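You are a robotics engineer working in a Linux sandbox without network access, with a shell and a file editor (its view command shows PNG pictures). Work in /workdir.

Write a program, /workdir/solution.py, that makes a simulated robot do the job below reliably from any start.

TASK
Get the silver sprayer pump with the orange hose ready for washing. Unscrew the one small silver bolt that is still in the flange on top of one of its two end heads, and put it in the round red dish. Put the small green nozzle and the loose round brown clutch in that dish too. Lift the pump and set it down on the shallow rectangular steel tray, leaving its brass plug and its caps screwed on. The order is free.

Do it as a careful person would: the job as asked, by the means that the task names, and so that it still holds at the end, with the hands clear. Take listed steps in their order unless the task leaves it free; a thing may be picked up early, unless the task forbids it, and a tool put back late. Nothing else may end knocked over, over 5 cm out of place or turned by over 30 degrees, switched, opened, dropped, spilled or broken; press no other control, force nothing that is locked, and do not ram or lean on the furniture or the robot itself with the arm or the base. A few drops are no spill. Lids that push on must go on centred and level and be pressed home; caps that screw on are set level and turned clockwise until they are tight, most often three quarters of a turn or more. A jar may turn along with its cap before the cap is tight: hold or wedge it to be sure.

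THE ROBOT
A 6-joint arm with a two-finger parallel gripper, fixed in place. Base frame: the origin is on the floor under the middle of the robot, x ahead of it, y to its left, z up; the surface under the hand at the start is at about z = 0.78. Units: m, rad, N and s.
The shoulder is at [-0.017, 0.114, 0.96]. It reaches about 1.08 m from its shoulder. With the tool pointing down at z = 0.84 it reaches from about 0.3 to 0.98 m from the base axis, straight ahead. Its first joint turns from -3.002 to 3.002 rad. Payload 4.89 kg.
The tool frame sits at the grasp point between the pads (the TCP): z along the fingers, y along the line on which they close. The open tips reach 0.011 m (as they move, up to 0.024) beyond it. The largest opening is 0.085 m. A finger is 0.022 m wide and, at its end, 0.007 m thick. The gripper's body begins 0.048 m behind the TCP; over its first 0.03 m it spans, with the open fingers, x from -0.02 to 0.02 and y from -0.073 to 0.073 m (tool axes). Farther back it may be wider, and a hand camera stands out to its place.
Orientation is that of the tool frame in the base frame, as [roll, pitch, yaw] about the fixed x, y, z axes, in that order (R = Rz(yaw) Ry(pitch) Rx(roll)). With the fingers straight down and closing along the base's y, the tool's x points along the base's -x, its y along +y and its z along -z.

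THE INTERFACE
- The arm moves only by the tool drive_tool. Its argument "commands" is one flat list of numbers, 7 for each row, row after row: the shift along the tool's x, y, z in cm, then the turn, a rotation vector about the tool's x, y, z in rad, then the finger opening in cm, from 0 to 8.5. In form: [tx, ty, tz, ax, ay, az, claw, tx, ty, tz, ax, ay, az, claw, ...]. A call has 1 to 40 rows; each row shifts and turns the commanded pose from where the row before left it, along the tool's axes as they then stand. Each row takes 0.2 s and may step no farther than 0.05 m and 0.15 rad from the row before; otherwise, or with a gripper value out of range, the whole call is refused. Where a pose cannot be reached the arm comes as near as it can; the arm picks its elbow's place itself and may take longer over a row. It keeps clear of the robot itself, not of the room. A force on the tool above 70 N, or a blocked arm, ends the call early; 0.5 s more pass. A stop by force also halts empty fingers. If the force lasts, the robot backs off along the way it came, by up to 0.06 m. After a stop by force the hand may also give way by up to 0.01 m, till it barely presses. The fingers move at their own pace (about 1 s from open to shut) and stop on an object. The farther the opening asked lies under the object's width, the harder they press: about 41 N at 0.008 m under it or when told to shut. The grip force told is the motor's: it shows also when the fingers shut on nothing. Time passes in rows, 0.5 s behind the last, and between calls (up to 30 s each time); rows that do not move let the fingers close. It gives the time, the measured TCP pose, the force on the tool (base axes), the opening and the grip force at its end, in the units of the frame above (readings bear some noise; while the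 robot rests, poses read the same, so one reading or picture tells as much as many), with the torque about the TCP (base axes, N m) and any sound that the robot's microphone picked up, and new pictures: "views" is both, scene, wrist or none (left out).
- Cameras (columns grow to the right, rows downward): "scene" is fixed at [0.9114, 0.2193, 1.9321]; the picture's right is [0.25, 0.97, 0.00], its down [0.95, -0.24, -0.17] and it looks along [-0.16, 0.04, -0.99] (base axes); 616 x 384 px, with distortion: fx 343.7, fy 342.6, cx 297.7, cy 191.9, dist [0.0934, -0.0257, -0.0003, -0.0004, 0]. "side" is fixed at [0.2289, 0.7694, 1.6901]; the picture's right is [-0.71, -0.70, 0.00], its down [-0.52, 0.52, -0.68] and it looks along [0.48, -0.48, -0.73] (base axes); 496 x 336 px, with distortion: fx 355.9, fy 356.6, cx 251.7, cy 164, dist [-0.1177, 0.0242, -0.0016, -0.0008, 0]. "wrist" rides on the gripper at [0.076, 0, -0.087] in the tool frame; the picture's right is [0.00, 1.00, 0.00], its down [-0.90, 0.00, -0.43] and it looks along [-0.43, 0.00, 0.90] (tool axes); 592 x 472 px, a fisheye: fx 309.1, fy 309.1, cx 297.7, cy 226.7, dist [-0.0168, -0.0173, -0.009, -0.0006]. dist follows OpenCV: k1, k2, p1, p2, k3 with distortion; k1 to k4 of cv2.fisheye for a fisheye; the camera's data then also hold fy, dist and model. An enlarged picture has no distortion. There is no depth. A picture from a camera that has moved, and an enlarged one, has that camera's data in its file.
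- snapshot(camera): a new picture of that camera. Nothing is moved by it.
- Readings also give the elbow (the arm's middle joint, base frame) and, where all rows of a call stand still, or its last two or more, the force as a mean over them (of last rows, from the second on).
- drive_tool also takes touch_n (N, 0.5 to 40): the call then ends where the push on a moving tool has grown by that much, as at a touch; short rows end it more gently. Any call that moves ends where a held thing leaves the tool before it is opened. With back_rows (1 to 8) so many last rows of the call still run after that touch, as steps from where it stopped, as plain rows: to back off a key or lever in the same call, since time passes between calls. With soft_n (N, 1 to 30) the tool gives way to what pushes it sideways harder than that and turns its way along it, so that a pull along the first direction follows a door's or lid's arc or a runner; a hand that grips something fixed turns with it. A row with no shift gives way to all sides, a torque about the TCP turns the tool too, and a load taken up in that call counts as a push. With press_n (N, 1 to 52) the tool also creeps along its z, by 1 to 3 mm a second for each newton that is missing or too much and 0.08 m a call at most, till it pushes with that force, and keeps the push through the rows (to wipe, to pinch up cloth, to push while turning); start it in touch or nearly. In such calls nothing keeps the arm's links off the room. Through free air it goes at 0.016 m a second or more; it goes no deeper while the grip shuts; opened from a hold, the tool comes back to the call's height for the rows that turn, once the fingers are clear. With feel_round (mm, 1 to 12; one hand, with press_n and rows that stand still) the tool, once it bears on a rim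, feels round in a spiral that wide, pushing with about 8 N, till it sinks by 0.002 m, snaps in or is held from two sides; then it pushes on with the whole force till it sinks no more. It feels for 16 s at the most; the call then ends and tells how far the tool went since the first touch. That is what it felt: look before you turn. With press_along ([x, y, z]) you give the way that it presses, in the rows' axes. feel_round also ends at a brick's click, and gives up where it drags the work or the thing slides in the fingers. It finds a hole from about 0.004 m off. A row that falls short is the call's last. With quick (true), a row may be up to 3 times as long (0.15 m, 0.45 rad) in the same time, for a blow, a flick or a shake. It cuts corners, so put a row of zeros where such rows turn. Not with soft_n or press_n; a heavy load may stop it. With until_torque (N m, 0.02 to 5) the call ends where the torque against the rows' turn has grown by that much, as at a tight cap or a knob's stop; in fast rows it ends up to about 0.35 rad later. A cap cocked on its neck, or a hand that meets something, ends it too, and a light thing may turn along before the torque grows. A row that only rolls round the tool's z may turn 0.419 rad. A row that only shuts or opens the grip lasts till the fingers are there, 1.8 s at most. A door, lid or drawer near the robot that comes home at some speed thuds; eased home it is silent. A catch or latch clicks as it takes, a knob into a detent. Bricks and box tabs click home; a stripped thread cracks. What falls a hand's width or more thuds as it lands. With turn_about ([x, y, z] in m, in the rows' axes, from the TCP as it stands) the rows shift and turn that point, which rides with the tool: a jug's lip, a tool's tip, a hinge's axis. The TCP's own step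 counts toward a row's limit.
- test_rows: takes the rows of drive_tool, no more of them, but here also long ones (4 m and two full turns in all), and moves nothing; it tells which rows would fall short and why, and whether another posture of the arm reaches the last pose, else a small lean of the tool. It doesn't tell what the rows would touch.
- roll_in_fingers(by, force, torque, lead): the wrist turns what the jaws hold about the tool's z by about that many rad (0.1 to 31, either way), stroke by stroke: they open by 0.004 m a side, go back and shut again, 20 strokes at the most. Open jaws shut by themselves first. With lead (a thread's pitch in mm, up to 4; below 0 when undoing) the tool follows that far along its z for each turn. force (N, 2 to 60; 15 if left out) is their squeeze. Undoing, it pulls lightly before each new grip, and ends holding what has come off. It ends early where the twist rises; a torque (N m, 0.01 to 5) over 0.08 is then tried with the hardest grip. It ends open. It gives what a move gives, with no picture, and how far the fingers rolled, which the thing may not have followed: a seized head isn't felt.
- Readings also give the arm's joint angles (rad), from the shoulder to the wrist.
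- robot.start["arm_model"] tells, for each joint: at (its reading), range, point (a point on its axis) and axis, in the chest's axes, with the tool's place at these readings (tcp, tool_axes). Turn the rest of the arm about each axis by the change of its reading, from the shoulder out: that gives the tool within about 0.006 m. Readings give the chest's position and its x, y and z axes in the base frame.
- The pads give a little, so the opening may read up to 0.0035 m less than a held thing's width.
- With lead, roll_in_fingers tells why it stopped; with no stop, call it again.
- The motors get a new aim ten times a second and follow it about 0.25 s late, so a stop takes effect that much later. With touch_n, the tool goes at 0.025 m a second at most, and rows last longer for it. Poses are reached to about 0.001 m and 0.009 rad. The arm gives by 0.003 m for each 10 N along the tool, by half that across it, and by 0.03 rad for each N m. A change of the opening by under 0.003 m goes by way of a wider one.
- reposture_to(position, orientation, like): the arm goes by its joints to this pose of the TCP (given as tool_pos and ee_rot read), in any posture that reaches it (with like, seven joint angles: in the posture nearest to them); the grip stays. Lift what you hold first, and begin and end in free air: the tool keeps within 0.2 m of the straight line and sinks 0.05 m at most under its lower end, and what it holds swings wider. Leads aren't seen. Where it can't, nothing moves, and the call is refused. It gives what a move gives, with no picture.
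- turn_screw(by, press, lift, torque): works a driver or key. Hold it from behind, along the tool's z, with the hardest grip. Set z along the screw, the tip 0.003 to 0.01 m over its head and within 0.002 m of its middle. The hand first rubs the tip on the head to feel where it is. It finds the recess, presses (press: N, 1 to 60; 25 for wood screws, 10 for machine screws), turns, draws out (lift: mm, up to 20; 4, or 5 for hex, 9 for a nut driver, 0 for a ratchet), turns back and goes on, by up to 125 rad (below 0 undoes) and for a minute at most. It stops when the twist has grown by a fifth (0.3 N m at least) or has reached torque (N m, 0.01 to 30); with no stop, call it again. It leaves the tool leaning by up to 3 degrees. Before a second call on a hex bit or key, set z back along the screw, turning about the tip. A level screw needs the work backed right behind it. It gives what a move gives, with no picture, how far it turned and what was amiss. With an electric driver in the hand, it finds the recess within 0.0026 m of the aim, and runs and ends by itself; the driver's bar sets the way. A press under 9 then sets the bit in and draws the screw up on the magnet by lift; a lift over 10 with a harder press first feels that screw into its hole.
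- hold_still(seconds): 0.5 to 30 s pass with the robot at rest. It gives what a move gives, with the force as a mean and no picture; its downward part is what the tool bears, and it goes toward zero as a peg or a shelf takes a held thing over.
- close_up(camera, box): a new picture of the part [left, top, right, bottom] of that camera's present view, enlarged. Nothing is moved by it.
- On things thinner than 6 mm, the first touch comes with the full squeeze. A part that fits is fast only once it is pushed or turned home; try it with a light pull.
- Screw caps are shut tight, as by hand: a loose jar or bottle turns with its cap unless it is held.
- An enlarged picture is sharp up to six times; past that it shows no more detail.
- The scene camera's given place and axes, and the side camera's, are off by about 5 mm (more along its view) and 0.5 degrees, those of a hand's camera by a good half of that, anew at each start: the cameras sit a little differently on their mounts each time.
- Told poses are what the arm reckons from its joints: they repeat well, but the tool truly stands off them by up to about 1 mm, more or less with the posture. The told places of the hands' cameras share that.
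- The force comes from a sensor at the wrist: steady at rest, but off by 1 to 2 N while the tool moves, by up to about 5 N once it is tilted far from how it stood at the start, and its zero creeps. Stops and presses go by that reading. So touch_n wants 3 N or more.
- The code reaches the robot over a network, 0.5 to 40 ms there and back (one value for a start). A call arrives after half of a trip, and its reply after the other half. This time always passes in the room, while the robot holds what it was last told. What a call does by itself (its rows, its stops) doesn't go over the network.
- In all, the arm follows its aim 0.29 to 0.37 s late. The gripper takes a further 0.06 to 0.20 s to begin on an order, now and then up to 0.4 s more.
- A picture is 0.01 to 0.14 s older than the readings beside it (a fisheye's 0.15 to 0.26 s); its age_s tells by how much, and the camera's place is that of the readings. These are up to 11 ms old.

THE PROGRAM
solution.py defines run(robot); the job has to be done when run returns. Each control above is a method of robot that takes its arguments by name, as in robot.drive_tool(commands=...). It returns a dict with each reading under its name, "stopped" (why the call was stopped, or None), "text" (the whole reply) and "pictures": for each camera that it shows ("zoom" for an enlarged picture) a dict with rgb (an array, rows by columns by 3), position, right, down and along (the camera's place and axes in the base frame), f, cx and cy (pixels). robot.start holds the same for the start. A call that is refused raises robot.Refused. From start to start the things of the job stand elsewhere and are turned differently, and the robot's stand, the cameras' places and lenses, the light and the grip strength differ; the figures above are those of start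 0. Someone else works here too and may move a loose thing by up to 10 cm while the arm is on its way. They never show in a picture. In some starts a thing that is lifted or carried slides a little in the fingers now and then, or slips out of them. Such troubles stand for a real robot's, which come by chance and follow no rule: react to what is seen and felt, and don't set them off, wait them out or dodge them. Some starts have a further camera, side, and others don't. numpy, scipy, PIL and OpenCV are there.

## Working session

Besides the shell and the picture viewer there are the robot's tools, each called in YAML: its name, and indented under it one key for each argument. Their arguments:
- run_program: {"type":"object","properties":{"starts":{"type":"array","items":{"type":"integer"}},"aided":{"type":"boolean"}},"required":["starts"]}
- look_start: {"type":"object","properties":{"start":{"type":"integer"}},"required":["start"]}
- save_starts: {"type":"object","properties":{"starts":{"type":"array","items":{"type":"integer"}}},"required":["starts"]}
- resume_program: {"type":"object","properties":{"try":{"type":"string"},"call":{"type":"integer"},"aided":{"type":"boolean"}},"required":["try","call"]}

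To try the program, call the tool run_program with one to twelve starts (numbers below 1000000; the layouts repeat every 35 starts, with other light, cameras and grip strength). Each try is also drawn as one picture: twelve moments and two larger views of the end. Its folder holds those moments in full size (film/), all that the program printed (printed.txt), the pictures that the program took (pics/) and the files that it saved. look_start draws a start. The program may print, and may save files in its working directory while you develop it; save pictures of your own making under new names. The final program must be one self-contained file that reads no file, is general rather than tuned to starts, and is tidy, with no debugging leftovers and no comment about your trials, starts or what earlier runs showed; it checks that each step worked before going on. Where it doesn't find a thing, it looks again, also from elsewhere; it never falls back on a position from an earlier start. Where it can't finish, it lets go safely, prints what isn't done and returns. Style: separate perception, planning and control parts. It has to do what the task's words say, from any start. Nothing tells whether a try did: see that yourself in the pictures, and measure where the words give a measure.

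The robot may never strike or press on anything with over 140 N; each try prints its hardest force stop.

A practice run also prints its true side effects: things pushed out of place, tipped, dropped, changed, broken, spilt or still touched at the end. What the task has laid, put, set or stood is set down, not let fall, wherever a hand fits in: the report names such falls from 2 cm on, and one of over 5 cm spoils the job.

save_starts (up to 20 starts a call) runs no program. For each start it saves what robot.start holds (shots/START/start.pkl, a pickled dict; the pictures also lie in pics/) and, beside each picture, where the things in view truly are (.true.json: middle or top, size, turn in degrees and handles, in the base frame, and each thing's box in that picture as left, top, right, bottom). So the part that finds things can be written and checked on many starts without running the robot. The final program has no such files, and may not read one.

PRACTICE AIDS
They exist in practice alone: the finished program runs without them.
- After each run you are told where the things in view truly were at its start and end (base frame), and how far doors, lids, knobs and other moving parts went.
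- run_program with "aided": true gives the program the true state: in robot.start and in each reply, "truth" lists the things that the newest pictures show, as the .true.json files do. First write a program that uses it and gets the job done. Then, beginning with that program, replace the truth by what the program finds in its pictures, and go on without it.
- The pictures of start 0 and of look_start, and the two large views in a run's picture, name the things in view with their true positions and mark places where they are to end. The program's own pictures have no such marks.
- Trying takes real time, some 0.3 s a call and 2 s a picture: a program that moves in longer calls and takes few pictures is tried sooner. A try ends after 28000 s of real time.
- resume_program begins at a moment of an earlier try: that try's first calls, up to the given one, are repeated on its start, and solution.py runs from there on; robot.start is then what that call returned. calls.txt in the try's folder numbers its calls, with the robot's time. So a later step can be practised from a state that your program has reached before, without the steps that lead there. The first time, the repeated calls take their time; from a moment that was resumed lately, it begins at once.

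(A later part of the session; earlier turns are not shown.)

```bash
cd /workdir && cat src/p2_shapes.py src/p2_scout.py src/p3_planning.py
```

```text
# What the things look like from above, in mm; heights count from the bench.

def both_ways(*strokes):
    """The strokes and their copies turned by half a turn."""
    return [*strokes, *(replace(stroke, points=turned(stroke.points, np.pi), across=stroke.across + np.pi)
                        for stroke in strokes)]


def hexagon(across_flats):
    angles = np.radians(np.arange(30, 391, 60))
    return across_flats / np.sqrt(3) * np.column_stack([np.cos(angles), np.sin(angles)])


PORT_HEIGHT, BOLT_TOP, HOLE_SPACING = 80 * MM, 81.7 * MM, 20.7 * MM

PORT = Shape("port", [
    ring("edge", 77.4, (0, 0), 10.4, 48, 2),
    ring("edge", 83.7, (0, 0), 5.8, 32),
    ring("edge", 83.7, (0, 0), 3.4, 24),
], coarse=0.6 * MM, fine=0.1 * MM, period=0.0, sure=0.35)

HEX_HEAD = Shape("bolt head", [line("edge", 81.6, hexagon(9.7), 60)],
                 coarse=0.25 * MM, fine=0.1 * MM, period=np.pi / 3)

EMPTY_HOLE = Shape("empty hole", [ring("edge", 77.1, (0, 0), 2.8, 24)],
                   coarse=0.25 * MM, fine=0.1 * MM, period=0.0)

CLUTCH = Shape("clutch", both_ways(
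    ring("edge", 11, (0, 0), 25, 16, 1.5, arc=(33, 153)),
    ring("edge", 11, (16, 0), 3.6, 10),
    line("edge", 11, [(20, 11.5), (13, 11.3), (5, 9), (-4, 9), (-7, 7), (-9, 2), (-9, -2), (-12, -6), (-16, -7.2)], 16, 1.5),
    ring("light", 11, (0, 0), 20, 8, 1.5, arc=(50, 140)),
    line("light", 11, [(-18, -9), (-10, -7.5), (-7, -4), (-6, 5)], 6, -1),
    ring("light", 11, (16, 0), 1, 2, -0.5),
    ring("busy", 11, (0, 0), 19, 8, -1.5, arc=(45, 150)),
), coarse=2 * MM, fine=0.4 * MM, period=np.pi, sure=0.62)

NOZZLE = Shape("nozzle", [
    line("green", 6, [(-7, 0), (7, 0)], 8),
    line("green", 6, [(2, -2.5), (7, -2.5), (7, 2.5), (2, 2.5)], 8),
    line("green", 6, box(-13, 13, -8, 8), 24, -3),
    line("edge", 6, [(0, -3), (-9, -3), (-9, 3), (0, 3)], 12, 0.5),
    line("edge", 6, [(0, -4.6), (9, -4.6), (9, 4.6), (0, 4.6)], 12, 0.5),
], coarse=2 * MM, fine=0.3 * MM)

DISH_RIM = 28 * MM
DISH = Shape("dish", [
    ring("red", 28, (0, 0), 76, 48, 2),
    ring("red", 28, (0, 0), 95, 48, -2),
    ring("red", 12, (0, 0), 52, 32),
    ring("edge", 28, (0, 0), 80, 64, 2),
    ring("edge", 28, (0, 0), 75.5, 48),
    ring("edge", 12, (0, 0), 60.5, 48),
], coarse=4 * MM, fine=1 * MM, period=0.0, sure=0.45)

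TRAY_RIM = Shape("tray", both_ways(
    line("edge", 22, [(-86, 67), (86, 67)], 40, 1.4),
    line("edge", 22, [(94, -59), (94, 59)], 28),
    line("edge", 2, [(-80, 61), (80, 61), (88, 53), (88, -53)], 40, 0.8),
    line("ridge", 22, [(-86, 67), (86, 67), (94, 59), (94, -59), (86, -67)], 70, 2.5),
), coarse=4 * MM, fine=0.5 * MM, period=np.pi, sure=0.26)

TRAY = replace(TRAY_RIM, sure=0.36, strokes=[
    *TRAY_RIM.strokes, line("busy", 2, [*box(-65, 65, -38, 38), (-30, 0), (65, 0)], 40, -14)])

# The pump's x points away from its clutch drum; its origin is midway between the two ports.
PORTS = MM * np.array([[0, -121.1, 0], [0, 121.1, 0]])
PUMP = Shape("pump", [
    line("edge", 77, [(10, -37), (-37, -37)], 10, 0.7),
    line("edge", 77, [(10, 37), (-37, 37)], 10, 0.7),
    line("edge", 79, box(-27, -1, -26, 26), 24, 1.5),
    line("edge", 79, [(-40, -63.5), (-53, -63.5), (-75.3, -37), (-75.3, 22), (-67.7, 44), (-40, 44), (-40, -63.5)], 44, 3),
    line("edge", 82, box(-62.6, -51.6, -21, 15.5), 20),
    line("edge", 88.5, [(-124, -40), (-124, 40)], 12),
    line("edge", 88.5, [(-115.5, -40), (-115.5, 40)], 12),
    line("edge", 77, [(32.5, -32), (32.5, 32)], 10, 0.7),
    line("edge", 88.5, hexagon(25) + (18, 0), 18, 0.7),
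    ring("edge", 77, (0, -121.1), 10.4, 14),
    ring("edge", 77, (0, 121.1), 10.4, 14),
    line("orange", 40, [(-71, -98), (-56, -110), (-36, -117)], 10),
    ring("orange", 50, (-99, -80), 7, 8, 0.5),
    ring("warm", 88.5, (18, 0), 6, 6, 0.5),
], coarse=4 * MM, fine=0.6 * MM, sure=0.35)

# A pump that rests on something is nearer to the camera, and matches less well.
TILTED_PUMP = replace(PUMP, heights=tuple(MM * np.arange(0, 25, 6)), sure=0.2)

# The spanner's origin is the middle of its open jaw, which faces along x. In the hand only
# the jaw shows, and the pads fix its direction.
JAW = Shape("jaw", [
    ring("edge", 6, (0, 0), 11.2, 18, 2, arc=(45, 315)),
    line("edge", 6, [(9, 5.3), (-2, 5.3), (-4.3, 0), (-2, -5.3), (9, -5.3)], 12, 2),
    ring("light", 6, (0, 0), 8, 8, 2, arc=(60, 300)),
    line("light", 6, [(0, 0), (10, 0)], 4, -1),
    ring("light", 6, (0, 0), 15, 8, -1, arc=(-130, 130)),
], coarse=1 * MM, fine=0.3 * MM, period=0.0, sure=0.25)

SPANNER = Shape("10 mm spanner", [
    *JAW.strokes,
    line("edge", 4, [(-13, 3.9), (-100, 3.9)], 16),
    line("edge", 4, [(-13, -3.9), (-100, -3.9)], 16),
], coarse=2 * MM, fine=0.3 * MM, sure=0.66)

# A bolt that has fallen may lie or stand any way up, so it is little more than a lump on plain ground.
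FALLEN_BOLT = Shape("bolt", [
    ring("edge", 6, (0, 0), 6, 24, 2),
    ring("warm", 6, (0, 0), 3.5, 8),
    ring("busy", 5, (0, 0), 2.5, 8),
    ring("busy", 5, (0, 0), 5.5, 16, 2),
    ring("busy", 5, (0, 0), 12, 24, -1.5),
], coarse=1 * MM, fine=0.5 * MM, period=0.0, sure=0.25)


class Scout:
    """Takes pictures, finds things in them and remembers where it saw them last."""

    def __init__(self, robot, arm):
        self.robot, self.arm = robot, arm
        self.balance = View(robot.start["pictures"]["wrist"]).balance
        self.mount = np.zeros(6)
        self.known = {}
        self.album = []

    def hand_view(self, picture):
        return View(picture, self.arm.axes @ self.mount[:3], self.arm.axes @ self.mount[3:], self.balance)

    def look(self):
        return self.hand_view(self.robot.snapshot(camera="wrist")["pictures"]["wrist"])

    def enlarge(self, view, point, radius):
        """The surroundings of a point in the present view, enlarged if that is worth while."""
        half, size = max(49, radius / view.grain(point)), np.array(view.rgb.shape[1::-1])
        if half > 0.35 * size.min():
            return view
        middle = np.clip(view.project(point), half, size - half)
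        corners = [int(value) for value in (*(middle - half), *(middle + half))]
        return self.hand_view(self.robot.close_up(camera="wrist", box=corners)["pictures"]["zoom"])

    def measure(self, view, shape, guess, reach=8 * MM, swing=0.3):
        """The exact place of a thing that should be close to a guess."""
        radius = shape.radius - apart(shape.middle, (0, 0)) + reach + 10 * MM
        close = self.enlarge(view, guess.point(shape.middle), radius)
        return max((locate(close, shape, guess.at(guess.pos[2] + height), reach, swing) for height in shape.heights),
                   key=lambda place: place.score)

    def inspect(self, shape, guess, turn):
        """Looks from above for a thing that may have been moved a little way from a guess."""
        for _ in range(3):
            self.arm.travel(viewpoint(guess.point(shape.middle), turn))
            view = self.look()
            place = locate(view, shape, guess, SHOVE)
            if apart(place.pos, guess.pos) < 0.05 or place.score < 0.6 * shape.sure:
                break
            guess = place
        return view, self.measure(view, shape, place)

    def guesses(self, shape):
        """Places to look at, each with the turn of the hand to look from."""
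        if shape.name in self.known:
            yield from ((self.known[shape.name], turn) for turn in ALL_ROUND)
        for pose in SURVEY:
            overview = View(self.robot.snapshot(camera="scene")["pictures"]["scene"])
            yield from ((guess, 0.0) for guess in candidates(overview, shape)[:1])
            self.arm.travel(pose)
            yield from ((guess, 0.0) for guess in candidates(self.look(), shape))

    def find(self, shape):
        """A view of a thing from above, and its place."""
        for guess, turn in self.guesses(shape):
            view, place = self.inspect(shape, guess.at(BENCH), turn)
            if place.score >= shape.sure:
                self.known[shape.name] = place
                return view, place
        raise Trouble(f"the {shape.name} is nowhere to be seen")

    def memorise(self, start, end):
        """Takes pictures along a way, against which anything that falls there will show up."""
        self.album = []
        for part, turn in ((0, 0.0), (0.5, 0.0), (1, 0.0), (1, 2.3), (0.5, 2.3), (0, 2.3)):
            spot = at_height(start + part * (end - start), BENCH)
            self.arm.travel(viewpoint(spot, turn), WIDEST)
            self.album.append((spot, turn, self.look()))

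    def fresh_lumps(self, shape, elsewhere):
        """Where a small thing was last seen, then what is new since those pictures, away from some spheres."""
        last = self.known[shape.name]
        if last.score >= shape.sure:
            yield last
        for spot, turn, before in sorted(self.album, key=lambda entry: apart(entry[0], last.pos) + 0.03 * entry[1]):
            self.arm.travel(viewpoint(spot, turn), WIDEST)
            view = self.look()
            lumps = [self.measure(view, shape, Place(guess), 5 * MM) for guess in newcomers(before, view, spot)[:4]
                     if apart(guess, last.pos) < 0.25
                     and all(view.passes(guess, centre) > radius for centre, radius in elsewhere)]
            yield from (lump for lump in lumps if lump.score >= shape.sure)

    def find_fallen(self, shape, elsewhere):
        """A view from above of a small thing that has fallen, and its place."""
        for guess in self.fresh_lumps(shape, elsewhere):
            self.arm.travel(viewpoint(guess.pos), WIDEST)
            view = self.look()
            place = self.measure(view, shape, guess)
            if place.score >= shape.sure:
                self.known[shape.name] = place
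                return view, place
        raise Trouble(f"the {shape.name} is nowhere to be seen")

    def dish(self):
        """The dish's place and a plan of its floor."""
        view, dish = self.find(DISH)
        return dish, Plan(view, dish.pos + 6 * MM * UP, 80, 1 * MM)

    def size_up_pump(self):
        """Views of the pump from three sides, and its place and tilt."""
        pump, views = self.find(TILTED_PUMP)[1], []
        for turn in ALL_ROUND:
            self.arm.travel(viewpoint(pump.point(PUMP.middle * (1, 1, 0.5)), turn), WIDEST)
            views.append(self.look())
        pump = fit_in_space(views, PUMP, pump, 20 * MM, 0.3, 2 * MM)
        if pump.score < TILTED_PUMP.sure:
            del self.known[PUMP.name]
            raise Trouble("the views of the pump do not agree")
        self.known[PUMP.name] = pump
        return views, pump

    def sight_port(self, view, pump, port):
        close = self.enlarge(view, pump.point(port) + PORT_HEIGHT * UP, 35 * MM)
        seen = locate(close, PORT, Place(pump.point(port)), 10 * MM)
        if seen.score < PORT.sure:
            raise Trouble("a port of the pump is not where it was expected")
        return self.arm.axes, close, seen, port

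    def study_flanges(self):
        """The pump's place and that of its bolt, whose x points away from the port beside it and
        whose score is below zero if all four holes look empty.
        Seeing that port from opposite sides also tells how the camera sits on its mount."""
        pump = self.find(PUMP)[1]
        self.arm.travel(viewpoint(pump.pos + PORT_HEIGHT * UP, pump.angle - bearing(pump.pos - SHOULDER)))
        view = self.look()
        sightings, holes = [self.sight_port(view, pump, port) for port in PORTS], []
        for _, close, seen, port in sightings:
            for side in (1, -1):
                hole = Place(seen.pos + side * HOLE_SPACING * heading(pump.angle))
                filled = locate(close, HEX_HEAD, hole, 4 * MM).score - locate(close, EMPTY_HOLE, hole, 2 * MM).score
                holes.append((filled, side, port))
        filled, side, port = max(holes, key=lambda hole: hole[0])
        for turn in (np.pi / 2, -np.pi / 2):
            spot = at_height(pump.point(port), BENCH + 0.16)
            self.arm.travel(Pose(spot, natural(pump.angle + turn, spot)), WIDEST)
            sightings.append(self.sight_port(self.look(), pump, port))
        self.mount, pump = fit_mount(sightings, pump, self.mount)
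        self.known[PUMP.name] = pump
        bolt = Place(pump.point(port + (side * HOLE_SPACING, 0, 0)), pump.angle + np.arccos(side), score=filled)
        return pump, replace(bolt, angle=natural(bolt.angle, bolt.pos))

    def flats(self, bolt):
        """The direction in which one flat of the bolt's head faces, as seen from here."""
        return self.measure(self.look(), HEX_HEAD, bolt, 2 * MM, np.pi).angle

    def look_at_flats(self, bolt):
        self.arm.travel(Pose(bolt.pos + 0.15 * UP, natural(bolt.angle - np.pi / 2, bolt.pos)), 0.05)
        return self.flats(bolt)


# ======================================================================================
# Planning
# ======================================================================================

SHOULDER = np.array([0.06, 0.0, 0.96])
CAMERA = np.array([0.076, 0.0, -0.087])
WIDEST = 0.085
FINGER_HALF_WIDTH = 11 * MM
TRAVEL = BENCH + 0.22       # the empty hand passes over everything on the bench at this height
OVER_PUMP = BENCH + 0.105   # the same for the underside of what it holds, and the pump
OVER_RIMS = BENCH + 0.043   # ... and the dish, the tray and loose tools
OVER_SCREWS = BENCH + 0.0175
SHOVE = 0.13                # a thing is sought this far round the place where it was

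ALL_ROUND = (0.0, 2.3, -2.3)
SURVEY = [Pose(np.array([x, y, BENCH + 0.34]), yaw, lean) for x, y, yaw, lean in (
    (0.6, 0.3, 0.0, 0.1), (0.85, 0.1, 0.0, 0.25), (0.55, -0.1, -0.3, 0.1),
    (0.72, 0.5, 0.6, 0.25), (0.42, 0.5, 0.9, 0.0), (0.42, 0.15, 0.0, 0.0))]


@dataclass(frozen=True)
class Part:
    """How a thing is taken. A grip is the hand's yaw to it, the spot in the thing's own axes round
    which the fingers close, and a cost. The fingertips come down on something at the height of floor,
    or up to leeway above that. Laid in the dish, the thing changes at least a patch of its picture."""
    shape: Shape
    grips: list
    opening: float
    width: float
    held: tuple
    radius: float
    patch: float = 0.0
    floor: float = 0.0
    leeway: float = 8 * MM
    weight: float = 0.0

    def fits(self, width):
        return self.held[0] <= width <= self.held[1]


def all_round(skew, *offsets):
    """Grips from every side; skew is what a radian away from square across the thing costs."""
    return [(turn, ahead * heading(turn), skew * abs(wrap(turn, np.pi)) + abs(ahead / (5.5 * MM)) ** 3)
            for turn in np.radians(range(0, 360, 10)) for ahead in (0.0, *offsets, *np.negative(offsets))]


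LOOSE_CLUTCH = Part(CLUTCH, all_round(0.3), opening=0.066, width=0.05, held=(0.04, 0.056),
                    radius=26 * MM, patch=1200 * MM ** 2)
LOOSE_NOZZLE = Part(NOZZLE, all_round(1.5, 4 * MM, 7 * MM, 10 * MM), opening=0.026, width=0.009, held=(0.004, 0.021),
                    radius=9 * MM, patch=60 * MM ** 2)
LOOSE_BOLT = Part(FALLEN_BOLT, all_round(0.0, 4 * MM, 7 * MM, 10 * MM), opening=0.028, width=0.01, held=(0.003, 0.02),
                  radius=9 * MM, patch=12 * MM ** 2)
LOOSE_SPANNER = Part(SPANNER, [(np.pi, (-0.058 + 0.01 * step, 0, 0), 0.3 * step) for step in range(3)],
                     opening=0.024, width=0.008, held=(0.005, 0.011), radius=11 * MM, leeway=4 * MM)
EMPTY_TRAY = Part(TRAY_RIM, [(turn, (0, side, 0), 0.0) for turn in (0, np.pi) for side in (-0.064, 0.064)],
                  opening=0.03, width=0.004, held=(-0.001, 0.012), radius=0.115, floor=2 * MM)
WHOLE_PUMP = Part(PUMP, [(0.0, (-0.023, 0, 0), 0.0), (np.pi, (-0.023, 0, 0), 3.0)],
                  opening=WIDEST, width=0.079, held=(0.074, 0.082), radius=0.15, floor=63 * MM, weight=22.0)

# Upright columns that enclose the pump: x, y, radius, height.
PUMP_COLUMNS = MM * np.array([
    (0, 0, 55, 91), (-57, 20, 28, 85), (-57, -38, 28, 85), (-105, 25, 26, 90), (-105, -25, 26, 90),
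    (0, 70, 30, 80), (0, -70, 30, 80), (0, 122, 32, 85), (0, -122, 32, 85), (-40, 88, 18, 65),
    (-40, -88, 18, 65), (-45, -114, 12, 48), (-70, -100, 12, 48), (-97, -82, 15, 52)])
NOTHING = np.zeros((0, 4))


def pump_columns(pump):
    columns = PUMP_COLUMNS.copy()
    columns[:, :2] = pump.point(columns[:, :3] * (1, 1, 0))[:, :2]
    columns[:, 3] += pump.pos[2]
    return columns


def dish_column(dish):
    return np.array([[*dish.pos[:2], 81 * MM, BENCH + DISH_RIM]])


def clearance(points, columns):
    """The smallest gap between points and columns, sideways or above."""
    sideways = apart(points[:, None], columns) - columns[:, 2]
    return np.maximum(sideways, points[:, None, 2] - columns[:, 3]).min(initial=1.0)


def fingertip(opening):
    """How far the fingertips reach beyond the grasp point."""
    return np.interp(opening, MM * np.array([15, 30, 40, 50, 60, 70, 85]),
                     MM * np.array([24.4, 23.5, 22.5, 20.9, 18.7, 16.1, 10.8]))


def hand_points(pose, opening):
    """Points on the underside of the fingers, their links, the gripper's body and the camera."""
    half, tip = opening / 2, fingertip(opening)
    corners = [(11 * MM, half, tip), (11 * MM, half + 8 * MM, tip), (14 * MM, half + 16 * MM, tip - 0.035),
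               (20 * MM, max(half + 0.031, 0.05), -0.045), (38 * MM, 0.045, -0.078), (38 * MM, 0.0, -0.078)]
    points = [(x * sx, y * sy, z) for x, y, z in corners for sx in (-1, 0, 1) for sy in (-1, 1)]
    points += [CAMERA + (x, y, 0.015) for x in (-0.02, 0.02) for y in (-0.025, 0, 0.025)]
    return pose.point(points)


def natural(yaw, point):
    """The same yaw, counted so that the last joint stays within its range at this point."""
    middle = bearing(point - SHOULDER) - 0.2
    return middle + wrap(yaw - middle)


def forearm_end(pose):
    """Where the forearm meets the wrist."""
    along = pose.rotation[:, 2]
    wrist = pose.pos - 0.242 * along
    left = heading(bearing(wrist - SHOULDER) + np.arccos(0.134 / max(apart(wrist, SHOULDER), 0.134)))
    inward = np.cross(left, along)
    return wrist + 0.1 * inward / np.linalg.norm(inward) - 0.134 * left


def stretch(pose):
    """How far the upper arm and forearm must span together, as a share of what they safely can."""
    return np.linalg.norm(forearm_end(pose) - SHOULDER) / 0.81


def forearm_risk(pose, target):
    """From 0 to 1: how far the forearm both sinks to the height of the tall things on the
    bench and strays from the open line between the robot and its target."""
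    end = forearm_end(pose)
    astray = abs((end - target) @ heading(bearing(target - SHOULDER) + np.pi / 2))
    return ramp(end[2], BENCH + 0.255, BENCH + 0.235) * ramp(astray, 0.045, 0.085)


def reachable(pose):
    return (stretch(pose) <= 1 and apart(pose.pos, SHOULDER) > 0.27
            and abs(pose.yaw - bearing(pose.pos - SHOULDER) + 0.2) < 2.9)


def pulled_in(pose):
    """The pose, brought toward the robot as far as the arm's length demands."""
    while stretch(pose) > 1.003:
        pose = pose.moved(-2 * MM * heading(bearing(pose.pos - SHOULDER)))
    return pose


def leans(point, yaw, most):
    """Growing leans that carry the fingers away from the robot."""
    return np.copysign(np.arange(0, most, 0.025), np.cos(yaw - bearing(point - SHOULDER)))


def viewpoint(point, turn=0.0):
    """A pose from which the hand's camera sees a point from above, clear of the fingers."""
    yaw = natural(bearing(point - SHOULDER) + turn, point)
    for lean in leans(point, yaw, 0.6):
        eye = Pose(np.zeros(3), yaw, lean).point(CAMERA)
        ahead = np.tan(lean + 0.2) * (TRAVEL + eye[2] - point[2])
        pose = Pose(at_height(point - eye - ahead * heading(yaw), TRAVEL), yaw, lean)
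        if stretch(pose) <= 1:
            break
    return pose


def reach_for(spot, yaw, width, tips, most=0.7):
    """The most upright pose with the fingertips round a spot and their lowest corner at a height."""
    depth, yaw = fingertip(width), natural(yaw, spot)
    for lean in leans(spot, yaw, most):
        pose = Pose.placing((0, 0, depth - 3 * MM), spot, yaw, lean)
        pose = pose.at(tips + depth * np.cos(lean) + FINGER_HALF_WIDTH * abs(np.sin(lean)))
        if reachable(pose) and reachable(pose.moved(0.04 * UP)):
            return pose
    return None


def plan_grasp(part, place, view, columns):
    """The grip whose fingers land on the plainest ground, with the hand clear of tall things."""
    ground = Plan(view, place.pos, 130, 1 * MM)
    landing = [(x, side * y, 0) for x in np.linspace(-0.013, 0.013, 9) for side in (-1, 1)
               for y in np.linspace(part.width / 2 + 5 * MM, part.opening / 2 + 10 * MM, 6)]
    choices = []
    for turn, own, cost in part.grips:
        spot = place.point(own)
        pose = reach_for(spot, place.angle + turn, part.width, place.pos[2] + part.floor)
        gap = clearance(hand_points(pose, part.opening), columns) if pose else -1
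        if gap > 0:
            cost += 6 * ground.share("busy", spot + turned(landing, pose.yaw)) + 3 * ramp(gap, 15 * MM, 0)
            cost += 2 * abs(pose.lean) + 8 * forearm_risk(pose, spot) + 0.1 * abs(pose.yaw - bearing(spot))
            choices.append((cost, pose))
    if not choices:
        raise Trouble(f"the hand cannot get at the {part.shape.name}")
    return min(choices, key=lambda choice: choice[0])[1]


def plan_release(part, dish, floor, columns):
    """Where to let a part go in the dish: on bare floor if there is any, with the fingertips
    just above the screws that lie there. The forearm runs to the right of the hand, so a hand
    that has to lean does so toward the right, which keeps the forearm in line with the dish."""
    radial, room = bearing(dish.pos - SHOULDER), 56 * MM - part.radius
    grid = np.array([(x, y, 0) for x in np.linspace(-1, 1, 15) for y in np.linspace(-1, 1, 15) if x * x + y * y <= 1])
    choices = []
    for spot in dish.pos + room * grid:
        cover = 1 - floor.share("red", spot + (part.radius + 3 * MM) * grid) if floor else 0
        crowding = ramp(clearance(at_height(spot, BENCH)[None], columns) - part.radius, 6 * MM, -part.radius)
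        for turn in (-0.7, -0.35):
            pose = reach_for(spot, radial + turn, part.width, OVER_SCREWS, most=0.58)
            if pose:
                squeeze = ramp(clearance(hand_points(pose, part.width + 0.01), columns), 4 * MM, -4 * MM)
                strain = 2 * max(0.0, pose.lean - 0.2) + 8 * forearm_risk(pose, dish.pos)
                choices.append((cover + 3 * crowding + squeeze + strain + 0.2 * apart(spot, dish.pos) / room, pose))
    if not choices:
        raise Trouble("the dish is out of reach")
    return min(choices, key=lambda choice: choice[0])[1]


def plan_route(start, end, dish, part, hang, columns):
    """Poses that carry a part to a pose over the dish, as low as the things in the way allow.
    They cross the rim on the robot's side, where the hand can pick up what may fall beside it."""
    gate = end.moved((dish.pos - 0.11 * heading(bearing(dish.pos - SHOULDER)) - end.point((0, 0, hang))) * (1, 1, 0))
    poses = [first.toward(last, share).at(end.pos[2]) for first, last in ((start, gate), (gate, end))
             for share in np.linspace(0, 1, int(apart(first.pos, last.pos) / 0.03) + 2)]
    load = [(part.radius * x, part.radius * y, hang) for x, y in ((1, 0), (-1, 0), (0, 1), (0, -1))]
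    blocked = [clearance(np.vstack([hand_points(pose, part.width), pose.point(load)]), columns) < 15 * MM
               for pose in poses]
    return [pose.at(OVER_PUMP + hang) if any(blocked[max(0, index - 1):index + 2]) else pose
            for index, pose in enumerate(poses)]


def drawing_out(spanner, columns):
    """The shift that gets the spanner out from under anything that overhangs it."""
    body = spanner.point([(x, 0, 0) for x in np.linspace(-0.14, 0, 15)])
    for distance in np.arange(0, 0.12, 0.01):
        if clearance(body + distance * heading(spanner.angle), columns) > 18 * MM:
            break
    return distance * heading(spanner.angle)


# The bolt's head sits a little off the middle of the pads, to keep them clear of the port.
PIVOT = np.array([3 * MM, 0.0, 0.0])
PITCH, BOLT_LENGTH, OFF_THE_HEAD = 1 * MM, 13 * MM, 16 * MM
SIXTH = np.pi / 3


def on_bolt(bolt, turn, height):
    return Pose.placing(PIVOT, at_height(bolt.pos, height), bolt.angle + turn)


def square_on(bolt, flats, least):
    """The first turn of the hand, from the least one on, that lays the pads on two flats."""
    return least + (flats - SIXTH / 2 - bolt.angle - least) % SIXTH


def stroke(bolt, height, before, start, end):
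    """Rows that open the fingers, go back from one turn to the start, and twist the head to the end."""
    def swing(first, last, opening):
        turns = np.linspace(first, last, int(np.ceil(abs(last - first) / 0.27)) + 1)
        return [(on_bolt(bolt, turn, height), opening) for turn in (*turns, last, last)]

    return swing(before, start, OFF_THE_HEAD) + swing(start, end, 0.0)


def spanner_line(pump, bolt, flats, sweep):
    """The direction in which to push the spanner's jaw onto the head, so that the handle sweeps
    beyond the pump's end, rather on the side away from the port."""
    outward = heading(pump.angle + np.pi / 2) * np.sign(pump.own(bolt.pos)[1]) + 0.27 * heading(bolt.angle)
    middle = bearing(-outward) - sweep / 2
    return middle + wrap(flats + np.pi / 2 - middle, SIXTH)


TRAY_FLOOR = BENCH + 2 * MM
PUMP_LIFTED = BENCH + 42 * MM
LEVEL = 0.05


def plan_setting(pump, tray, outer):
    """Where the pump stands in the tray: its feet lengthwise on the floor, its heads over the
    sides, and its outer point (in its own axes) away from the robot."""
    angle = max((tray.angle, tray.angle + np.pi), key=lambda angle: turned(outer, angle) @ (tray.pos - SHOULDER))
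    return Place(at_height(tray.pos, TRAY_FLOOR) + 40 * MM * heading(angle), pump.angle + wrap(angle - pump.angle))


def stands_in_tray(pump, goal):
    """This close to its goal, the pump can be level and low only with all its feet inside the rim."""
    return (pump.tilt < LEVEL and pump.pos[2] < goal.pos[2] + 7 * MM
            and apart(pump.pos, goal.pos) < 0.038 and abs(pump.angle - goal.angle) < 0.35)


def plan_approach(start, goal):
    """Places at which the pump is lifted, drawn out lengthwise from among its neighbours, and
    beside its goal, where the hand's camera sees the tray past it."""
    lifted = Place(at_height(start.pos, PUMP_LIFTED), start.angle)
    sides = [Place(goal.point((0.03, side * 0.17, 0)), goal.angle).at(PUMP_LIFTED) for side in (1, -1)]
    beside = max(sides, key=lambda place: apart(place.pos, SHOULDER))
    drawn = Place(lifted.point((0, np.clip(lifted.own(beside.pos)[1], -0.08, 0.08), 0)), start.angle)
    return [lifted, drawn, beside]


def out_of_place(place, home, period=2 * np.pi):
    return apart(place.pos, home.pos) > 0.03 or abs(wrap(place.angle - home.angle, period)) > 0.25
```

```bash
cd /workdir && cat src/p4_control.py
```

```text
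# ======================================================================================
# Control
# ======================================================================================

ROW_TIME = 0.2
HOVER = 0.06
FAST, STEADY, SLOW, GENTLE, CREEP = 0.18, 0.09, 0.025, 0.01, 0.004


class Arm:
    """Drives the tool along straight lines and keeps track of the commanded pose."""

    def __init__(self, robot):
        self.robot = robot
        self.reading = robot.start
        self.opening = min(self.width, WIDEST)
        self.take_stock()

    def take_stock(self):
        self.aim, self.aim_axes = self.pose, self.axes

    @property
    def axes(self):
        return Rotation.from_euler("xyz", self.reading["ee_rot"]).as_matrix()

    @property
    def pose(self):
        """The measured pose. The last joint tells which way round the yaw has been reached."""
        joints = self.reading["joint angles"]
        return Pose(np.array(self.reading["tool_pos"]), *angles_of(self.axes @ POINTING_DOWN, joints[0] - joints[-1]))

    @property
    def width(self):
        return self.reading["grip_width"]

    @property
    def force(self):
        return np.array(self.reading["wrist_force"])

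    def drive(self, path, **options):
        """Runs through (pose, opening) pairs, one a row. Returns whether a touch ended it."""
        pivot = options.get("turn_about", (0, 0, 0))
        for first in range(0, len(path), 40):
            commands = []
            for pose, self.opening in path[first:first + 40]:
                back = self.aim_axes.T
                commands += [*(100 * back @ (pose.point(pivot) - self.aim.point(pivot))),
                             *Rotation.from_matrix(back @ pose.rotation).as_rotvec(), 100 * self.opening]
                self.aim, self.aim_axes = pose, pose.rotation
            try:
                self.reading = self.robot.drive_tool(commands=[round(float(c), 7) for c in commands], **options)
            except self.robot.Refused as refusal:
                self.take_stock()
                raise Trouble(f"a move was refused ({refusal})")
            stopped = self.reading["stopped"]
            if not stopped and "press_n" not in options and np.linalg.norm(self.pose.pos - self.aim.pos) > 0.02:
                stopped = "it fell short"
            if stopped or "press_n" in options:
                self.take_stock()
            if stopped and "left the tool" in stopped:
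                raise Slipped
            if stopped and "touch_n" in options and "blocked" not in stopped:
                return True
            if stopped:
                raise Trouble(f"the arm was held up ({stopped})")
        return False

    def move(self, *poses, speed=FAST, spin=0.55, opening=None, settle=0, **options):
        opening = self.opening if opening is None else opening
        path, start = [], self.aim
        for end in map(pulled_in, poses):
            time = max(np.linalg.norm(end.pos - start.pos) / speed,
                       np.linalg.norm([end.yaw - start.yaw, end.lean - start.lean, end.roll - start.roll]) / spin)
            rows = int(np.ceil(time / ROW_TIME - 1e-6))
            path += [(pulled_in(start.toward(end, (row + 1) / rows)), opening) for row in range(rows)]
            start = end
        return self.drive(path + [(start, opening)] * (settle or not path), **options)

    def settle_on(self, pose, within=0.4 * MM):
        """Takes out what is left between the measured pose and this one."""
        pose = pulled_in(pose)
        for _ in range(2):
            twist = Rotation.from_matrix(self.axes.T @ pose.rotation).magnitude()
            if np.linalg.norm(self.pose.pos - pose.pos) > within or twist > 0.012:
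                self.take_stock()
                self.move(pose, speed=SLOW, settle=1)

    def travel(self, pose, opening=None):
        """Goes up, across above everything, and down to a pose."""
        height = max(TRAVEL, min(self.aim.pos[2], pose.pos[2]))
        over = [self.aim.at(max(height, self.aim.pos[2])), pose.at(max(height, pose.pos[2]))]
        near = apart(self.aim.pos, pose.pos) < 0.015 and abs(self.aim.yaw - pose.yaw) < 0.2
        self.move(*([] if near else over), pose, opening=opening, settle=2)
        self.settle_on(pose, within=1.5 * MM)

    def feel(self, pose, force=3.5, speed=GENTLE):
        """Moves toward a pose and stops at a touch. Returns whether there was one."""
        return self.move(pose, speed=speed, touch_n=force)

    def grip(self, opening):
        self.drive([(self.aim, opening)] * 3)


class Hand:
    """Takes things, carries them and lets them go, checking its grip as it does."""

    def __init__(self, arm, scout):
        self.arm, self.scout = arm, scout
        self.part = None

    def obstacles(self, part):
        pump = self.scout.known.get(PUMP.name)
        return pump_columns(pump) if pump and part is not WHOLE_PUMP else NOTHING

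    def take(self, part, view, place):
        """Grips a thing as low down as the fingers go. Returns where it lay."""
        arm, name = self.arm, part.shape.name
        dish = self.scout.known.get(DISH.name)
        grasp = plan_grasp(part, place, view, np.vstack([self.obstacles(part), dish_column(dish) if dish else NOTHING]))
        arm.travel(grasp.moved(HOVER * UP), part.opening)
        seen = self.scout.measure(self.scout.look(), part.shape, place)
        if seen.score < 0.7 * part.shape.sure:
            raise Trouble(f"the {name} is no longer where it was")
        if part is LOOSE_BOLT:
            seen = place  # its height is unknown, so this slanted view cannot tell its place
        closing = (fingertip(part.width) - fingertip(part.opening)) * np.cos(grasp.lean)
        ground = place.carrying(grasp, seen, np.pi).moved(-closing * UP)
        arm.move(ground.moved(HOVER * UP), speed=SLOW)
        if not arm.feel(ground.moved(6 * MM * UP), speed=SLOW):
            arm.feel(ground.moved(-4 * MM * UP), speed=1.5 * CREEP)
        if arm.pose.pos[2] > ground.pos[2] + part.leeway:
            raise Trouble(f"the fingers met something beside the {name}")
        arm.move(ground.at(arm.pose.pos[2] + closing + 0.3 * MM), speed=GENTLE, settle=1)
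        self.close_on(part)
        return seen

    def take_pump(self, view, pump):
        """Grips the crank case square on, in the corner between the gear case and the cylinders, where
        the fingers get deepest and nearest to the centre of weight. Returns where the pump stood."""
        arm, level = self.arm, Place(pump.pos, pump.angle)
        grasp = plan_grasp(WHOLE_PUMP, level, view, NOTHING)
        arm.travel(level.carrying(grasp.moved(HOVER * UP), pump), WIDEST)
        seen = fit_in_space([self.scout.look()], PUMP, pump, 2 * MM, 0.015, 0.8 * MM)
        if seen.score < TILTED_PUMP.sure:
            raise Trouble("the pump is no longer where it was")
        grasp, (ahead, _, up) = level.carrying(grasp, seen), seen.rotation.T
        arm.move(grasp.moved(HOVER * up), speed=SLOW)
        if arm.feel(grasp.moved(6 * MM * up), force=6, speed=SLOW):
            raise Trouble("the fingers do not get round the pump")
        arm.feel(arm.aim.moved(-10 * MM * ahead), force=3, speed=CREEP)
        arm.move(arm.aim.moved(0.5 * MM * ahead), settle=1)
        arm.feel(arm.aim.moved(-14 * MM * up), speed=1.5 * CREEP)
        arm.move(arm.aim.moved(2.6 * MM * up), settle=1)
        self.close_on(WHOLE_PUMP)
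        return seen

    def close_on(self, part):
        self.arm.grip(0.0)
        if not part.fits(self.arm.width):
            raise Trouble(f"the fingers have missed the {part.shape.name}")
        self.part = part

    def check(self):
        if not self.part.fits(self.arm.width):
            raise Slipped

    def carry(self, *poses, speed=STEADY):
        self.arm.move(*poses, speed=speed, settle=2)
        self.check()

    def ease(self, pose, speed=GENTLE):
        """Carries toward a pose and stops at a touch. Returns whether there was one."""
        touched = self.arm.feel(pose, 3 + self.part.weight / 2, speed)
        self.check()
        return touched

    def steer(self, *poses):
        """Carries something so heavy that it would shove aside whatever it met. A single jolt
        may come from the load itself, so only a repeated stop counts."""
        for pose in poses:
            for _ in range(3):
                stopped = self.arm.move(pose, speed=SLOW, spin=0.25, touch_n=10)
                self.check()
                if not stopped:
                    break
            else:
                raise Trouble(f"the {self.part.shape.name} has met something on its way")
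        self.carry()

    def carry_to_dish(self, end, dish, hang):
        start = self.arm.aim
        route = plan_route(start, end, dish, self.part, hang, self.obstacles(self.part))
        self.carry(start.at(max(route[0].pos[2], start.pos[2])), *route)

    def release(self):
        """Opens the fingers just enough, notes where the thing is, and draws them out."""
        arm = self.arm
        if self.part:
            self.scout.known[self.part.shape.name] = Place(arm.pose.point((0, 0, 0.02))).at(BENCH)
        self.part = None
        arm.grip(min(max(arm.width + 8 * MM, arm.opening), WIDEST))
        arm.move(arm.aim.moved(0.03 * UP), speed=SLOW)

    def let_go(self):
        """Sets down whatever is still held, and goes up."""
        arm = self.arm
        with suppress(Trouble):
            if self.part and self.part.fits(arm.width):
                self.ease(arm.aim.at(BENCH), SLOW)
        with suppress(Trouble):
            self.release()
        with suppress(Trouble):
            arm.move(arm.aim.at(max(TRAVEL, arm.aim.pos[2])))
```

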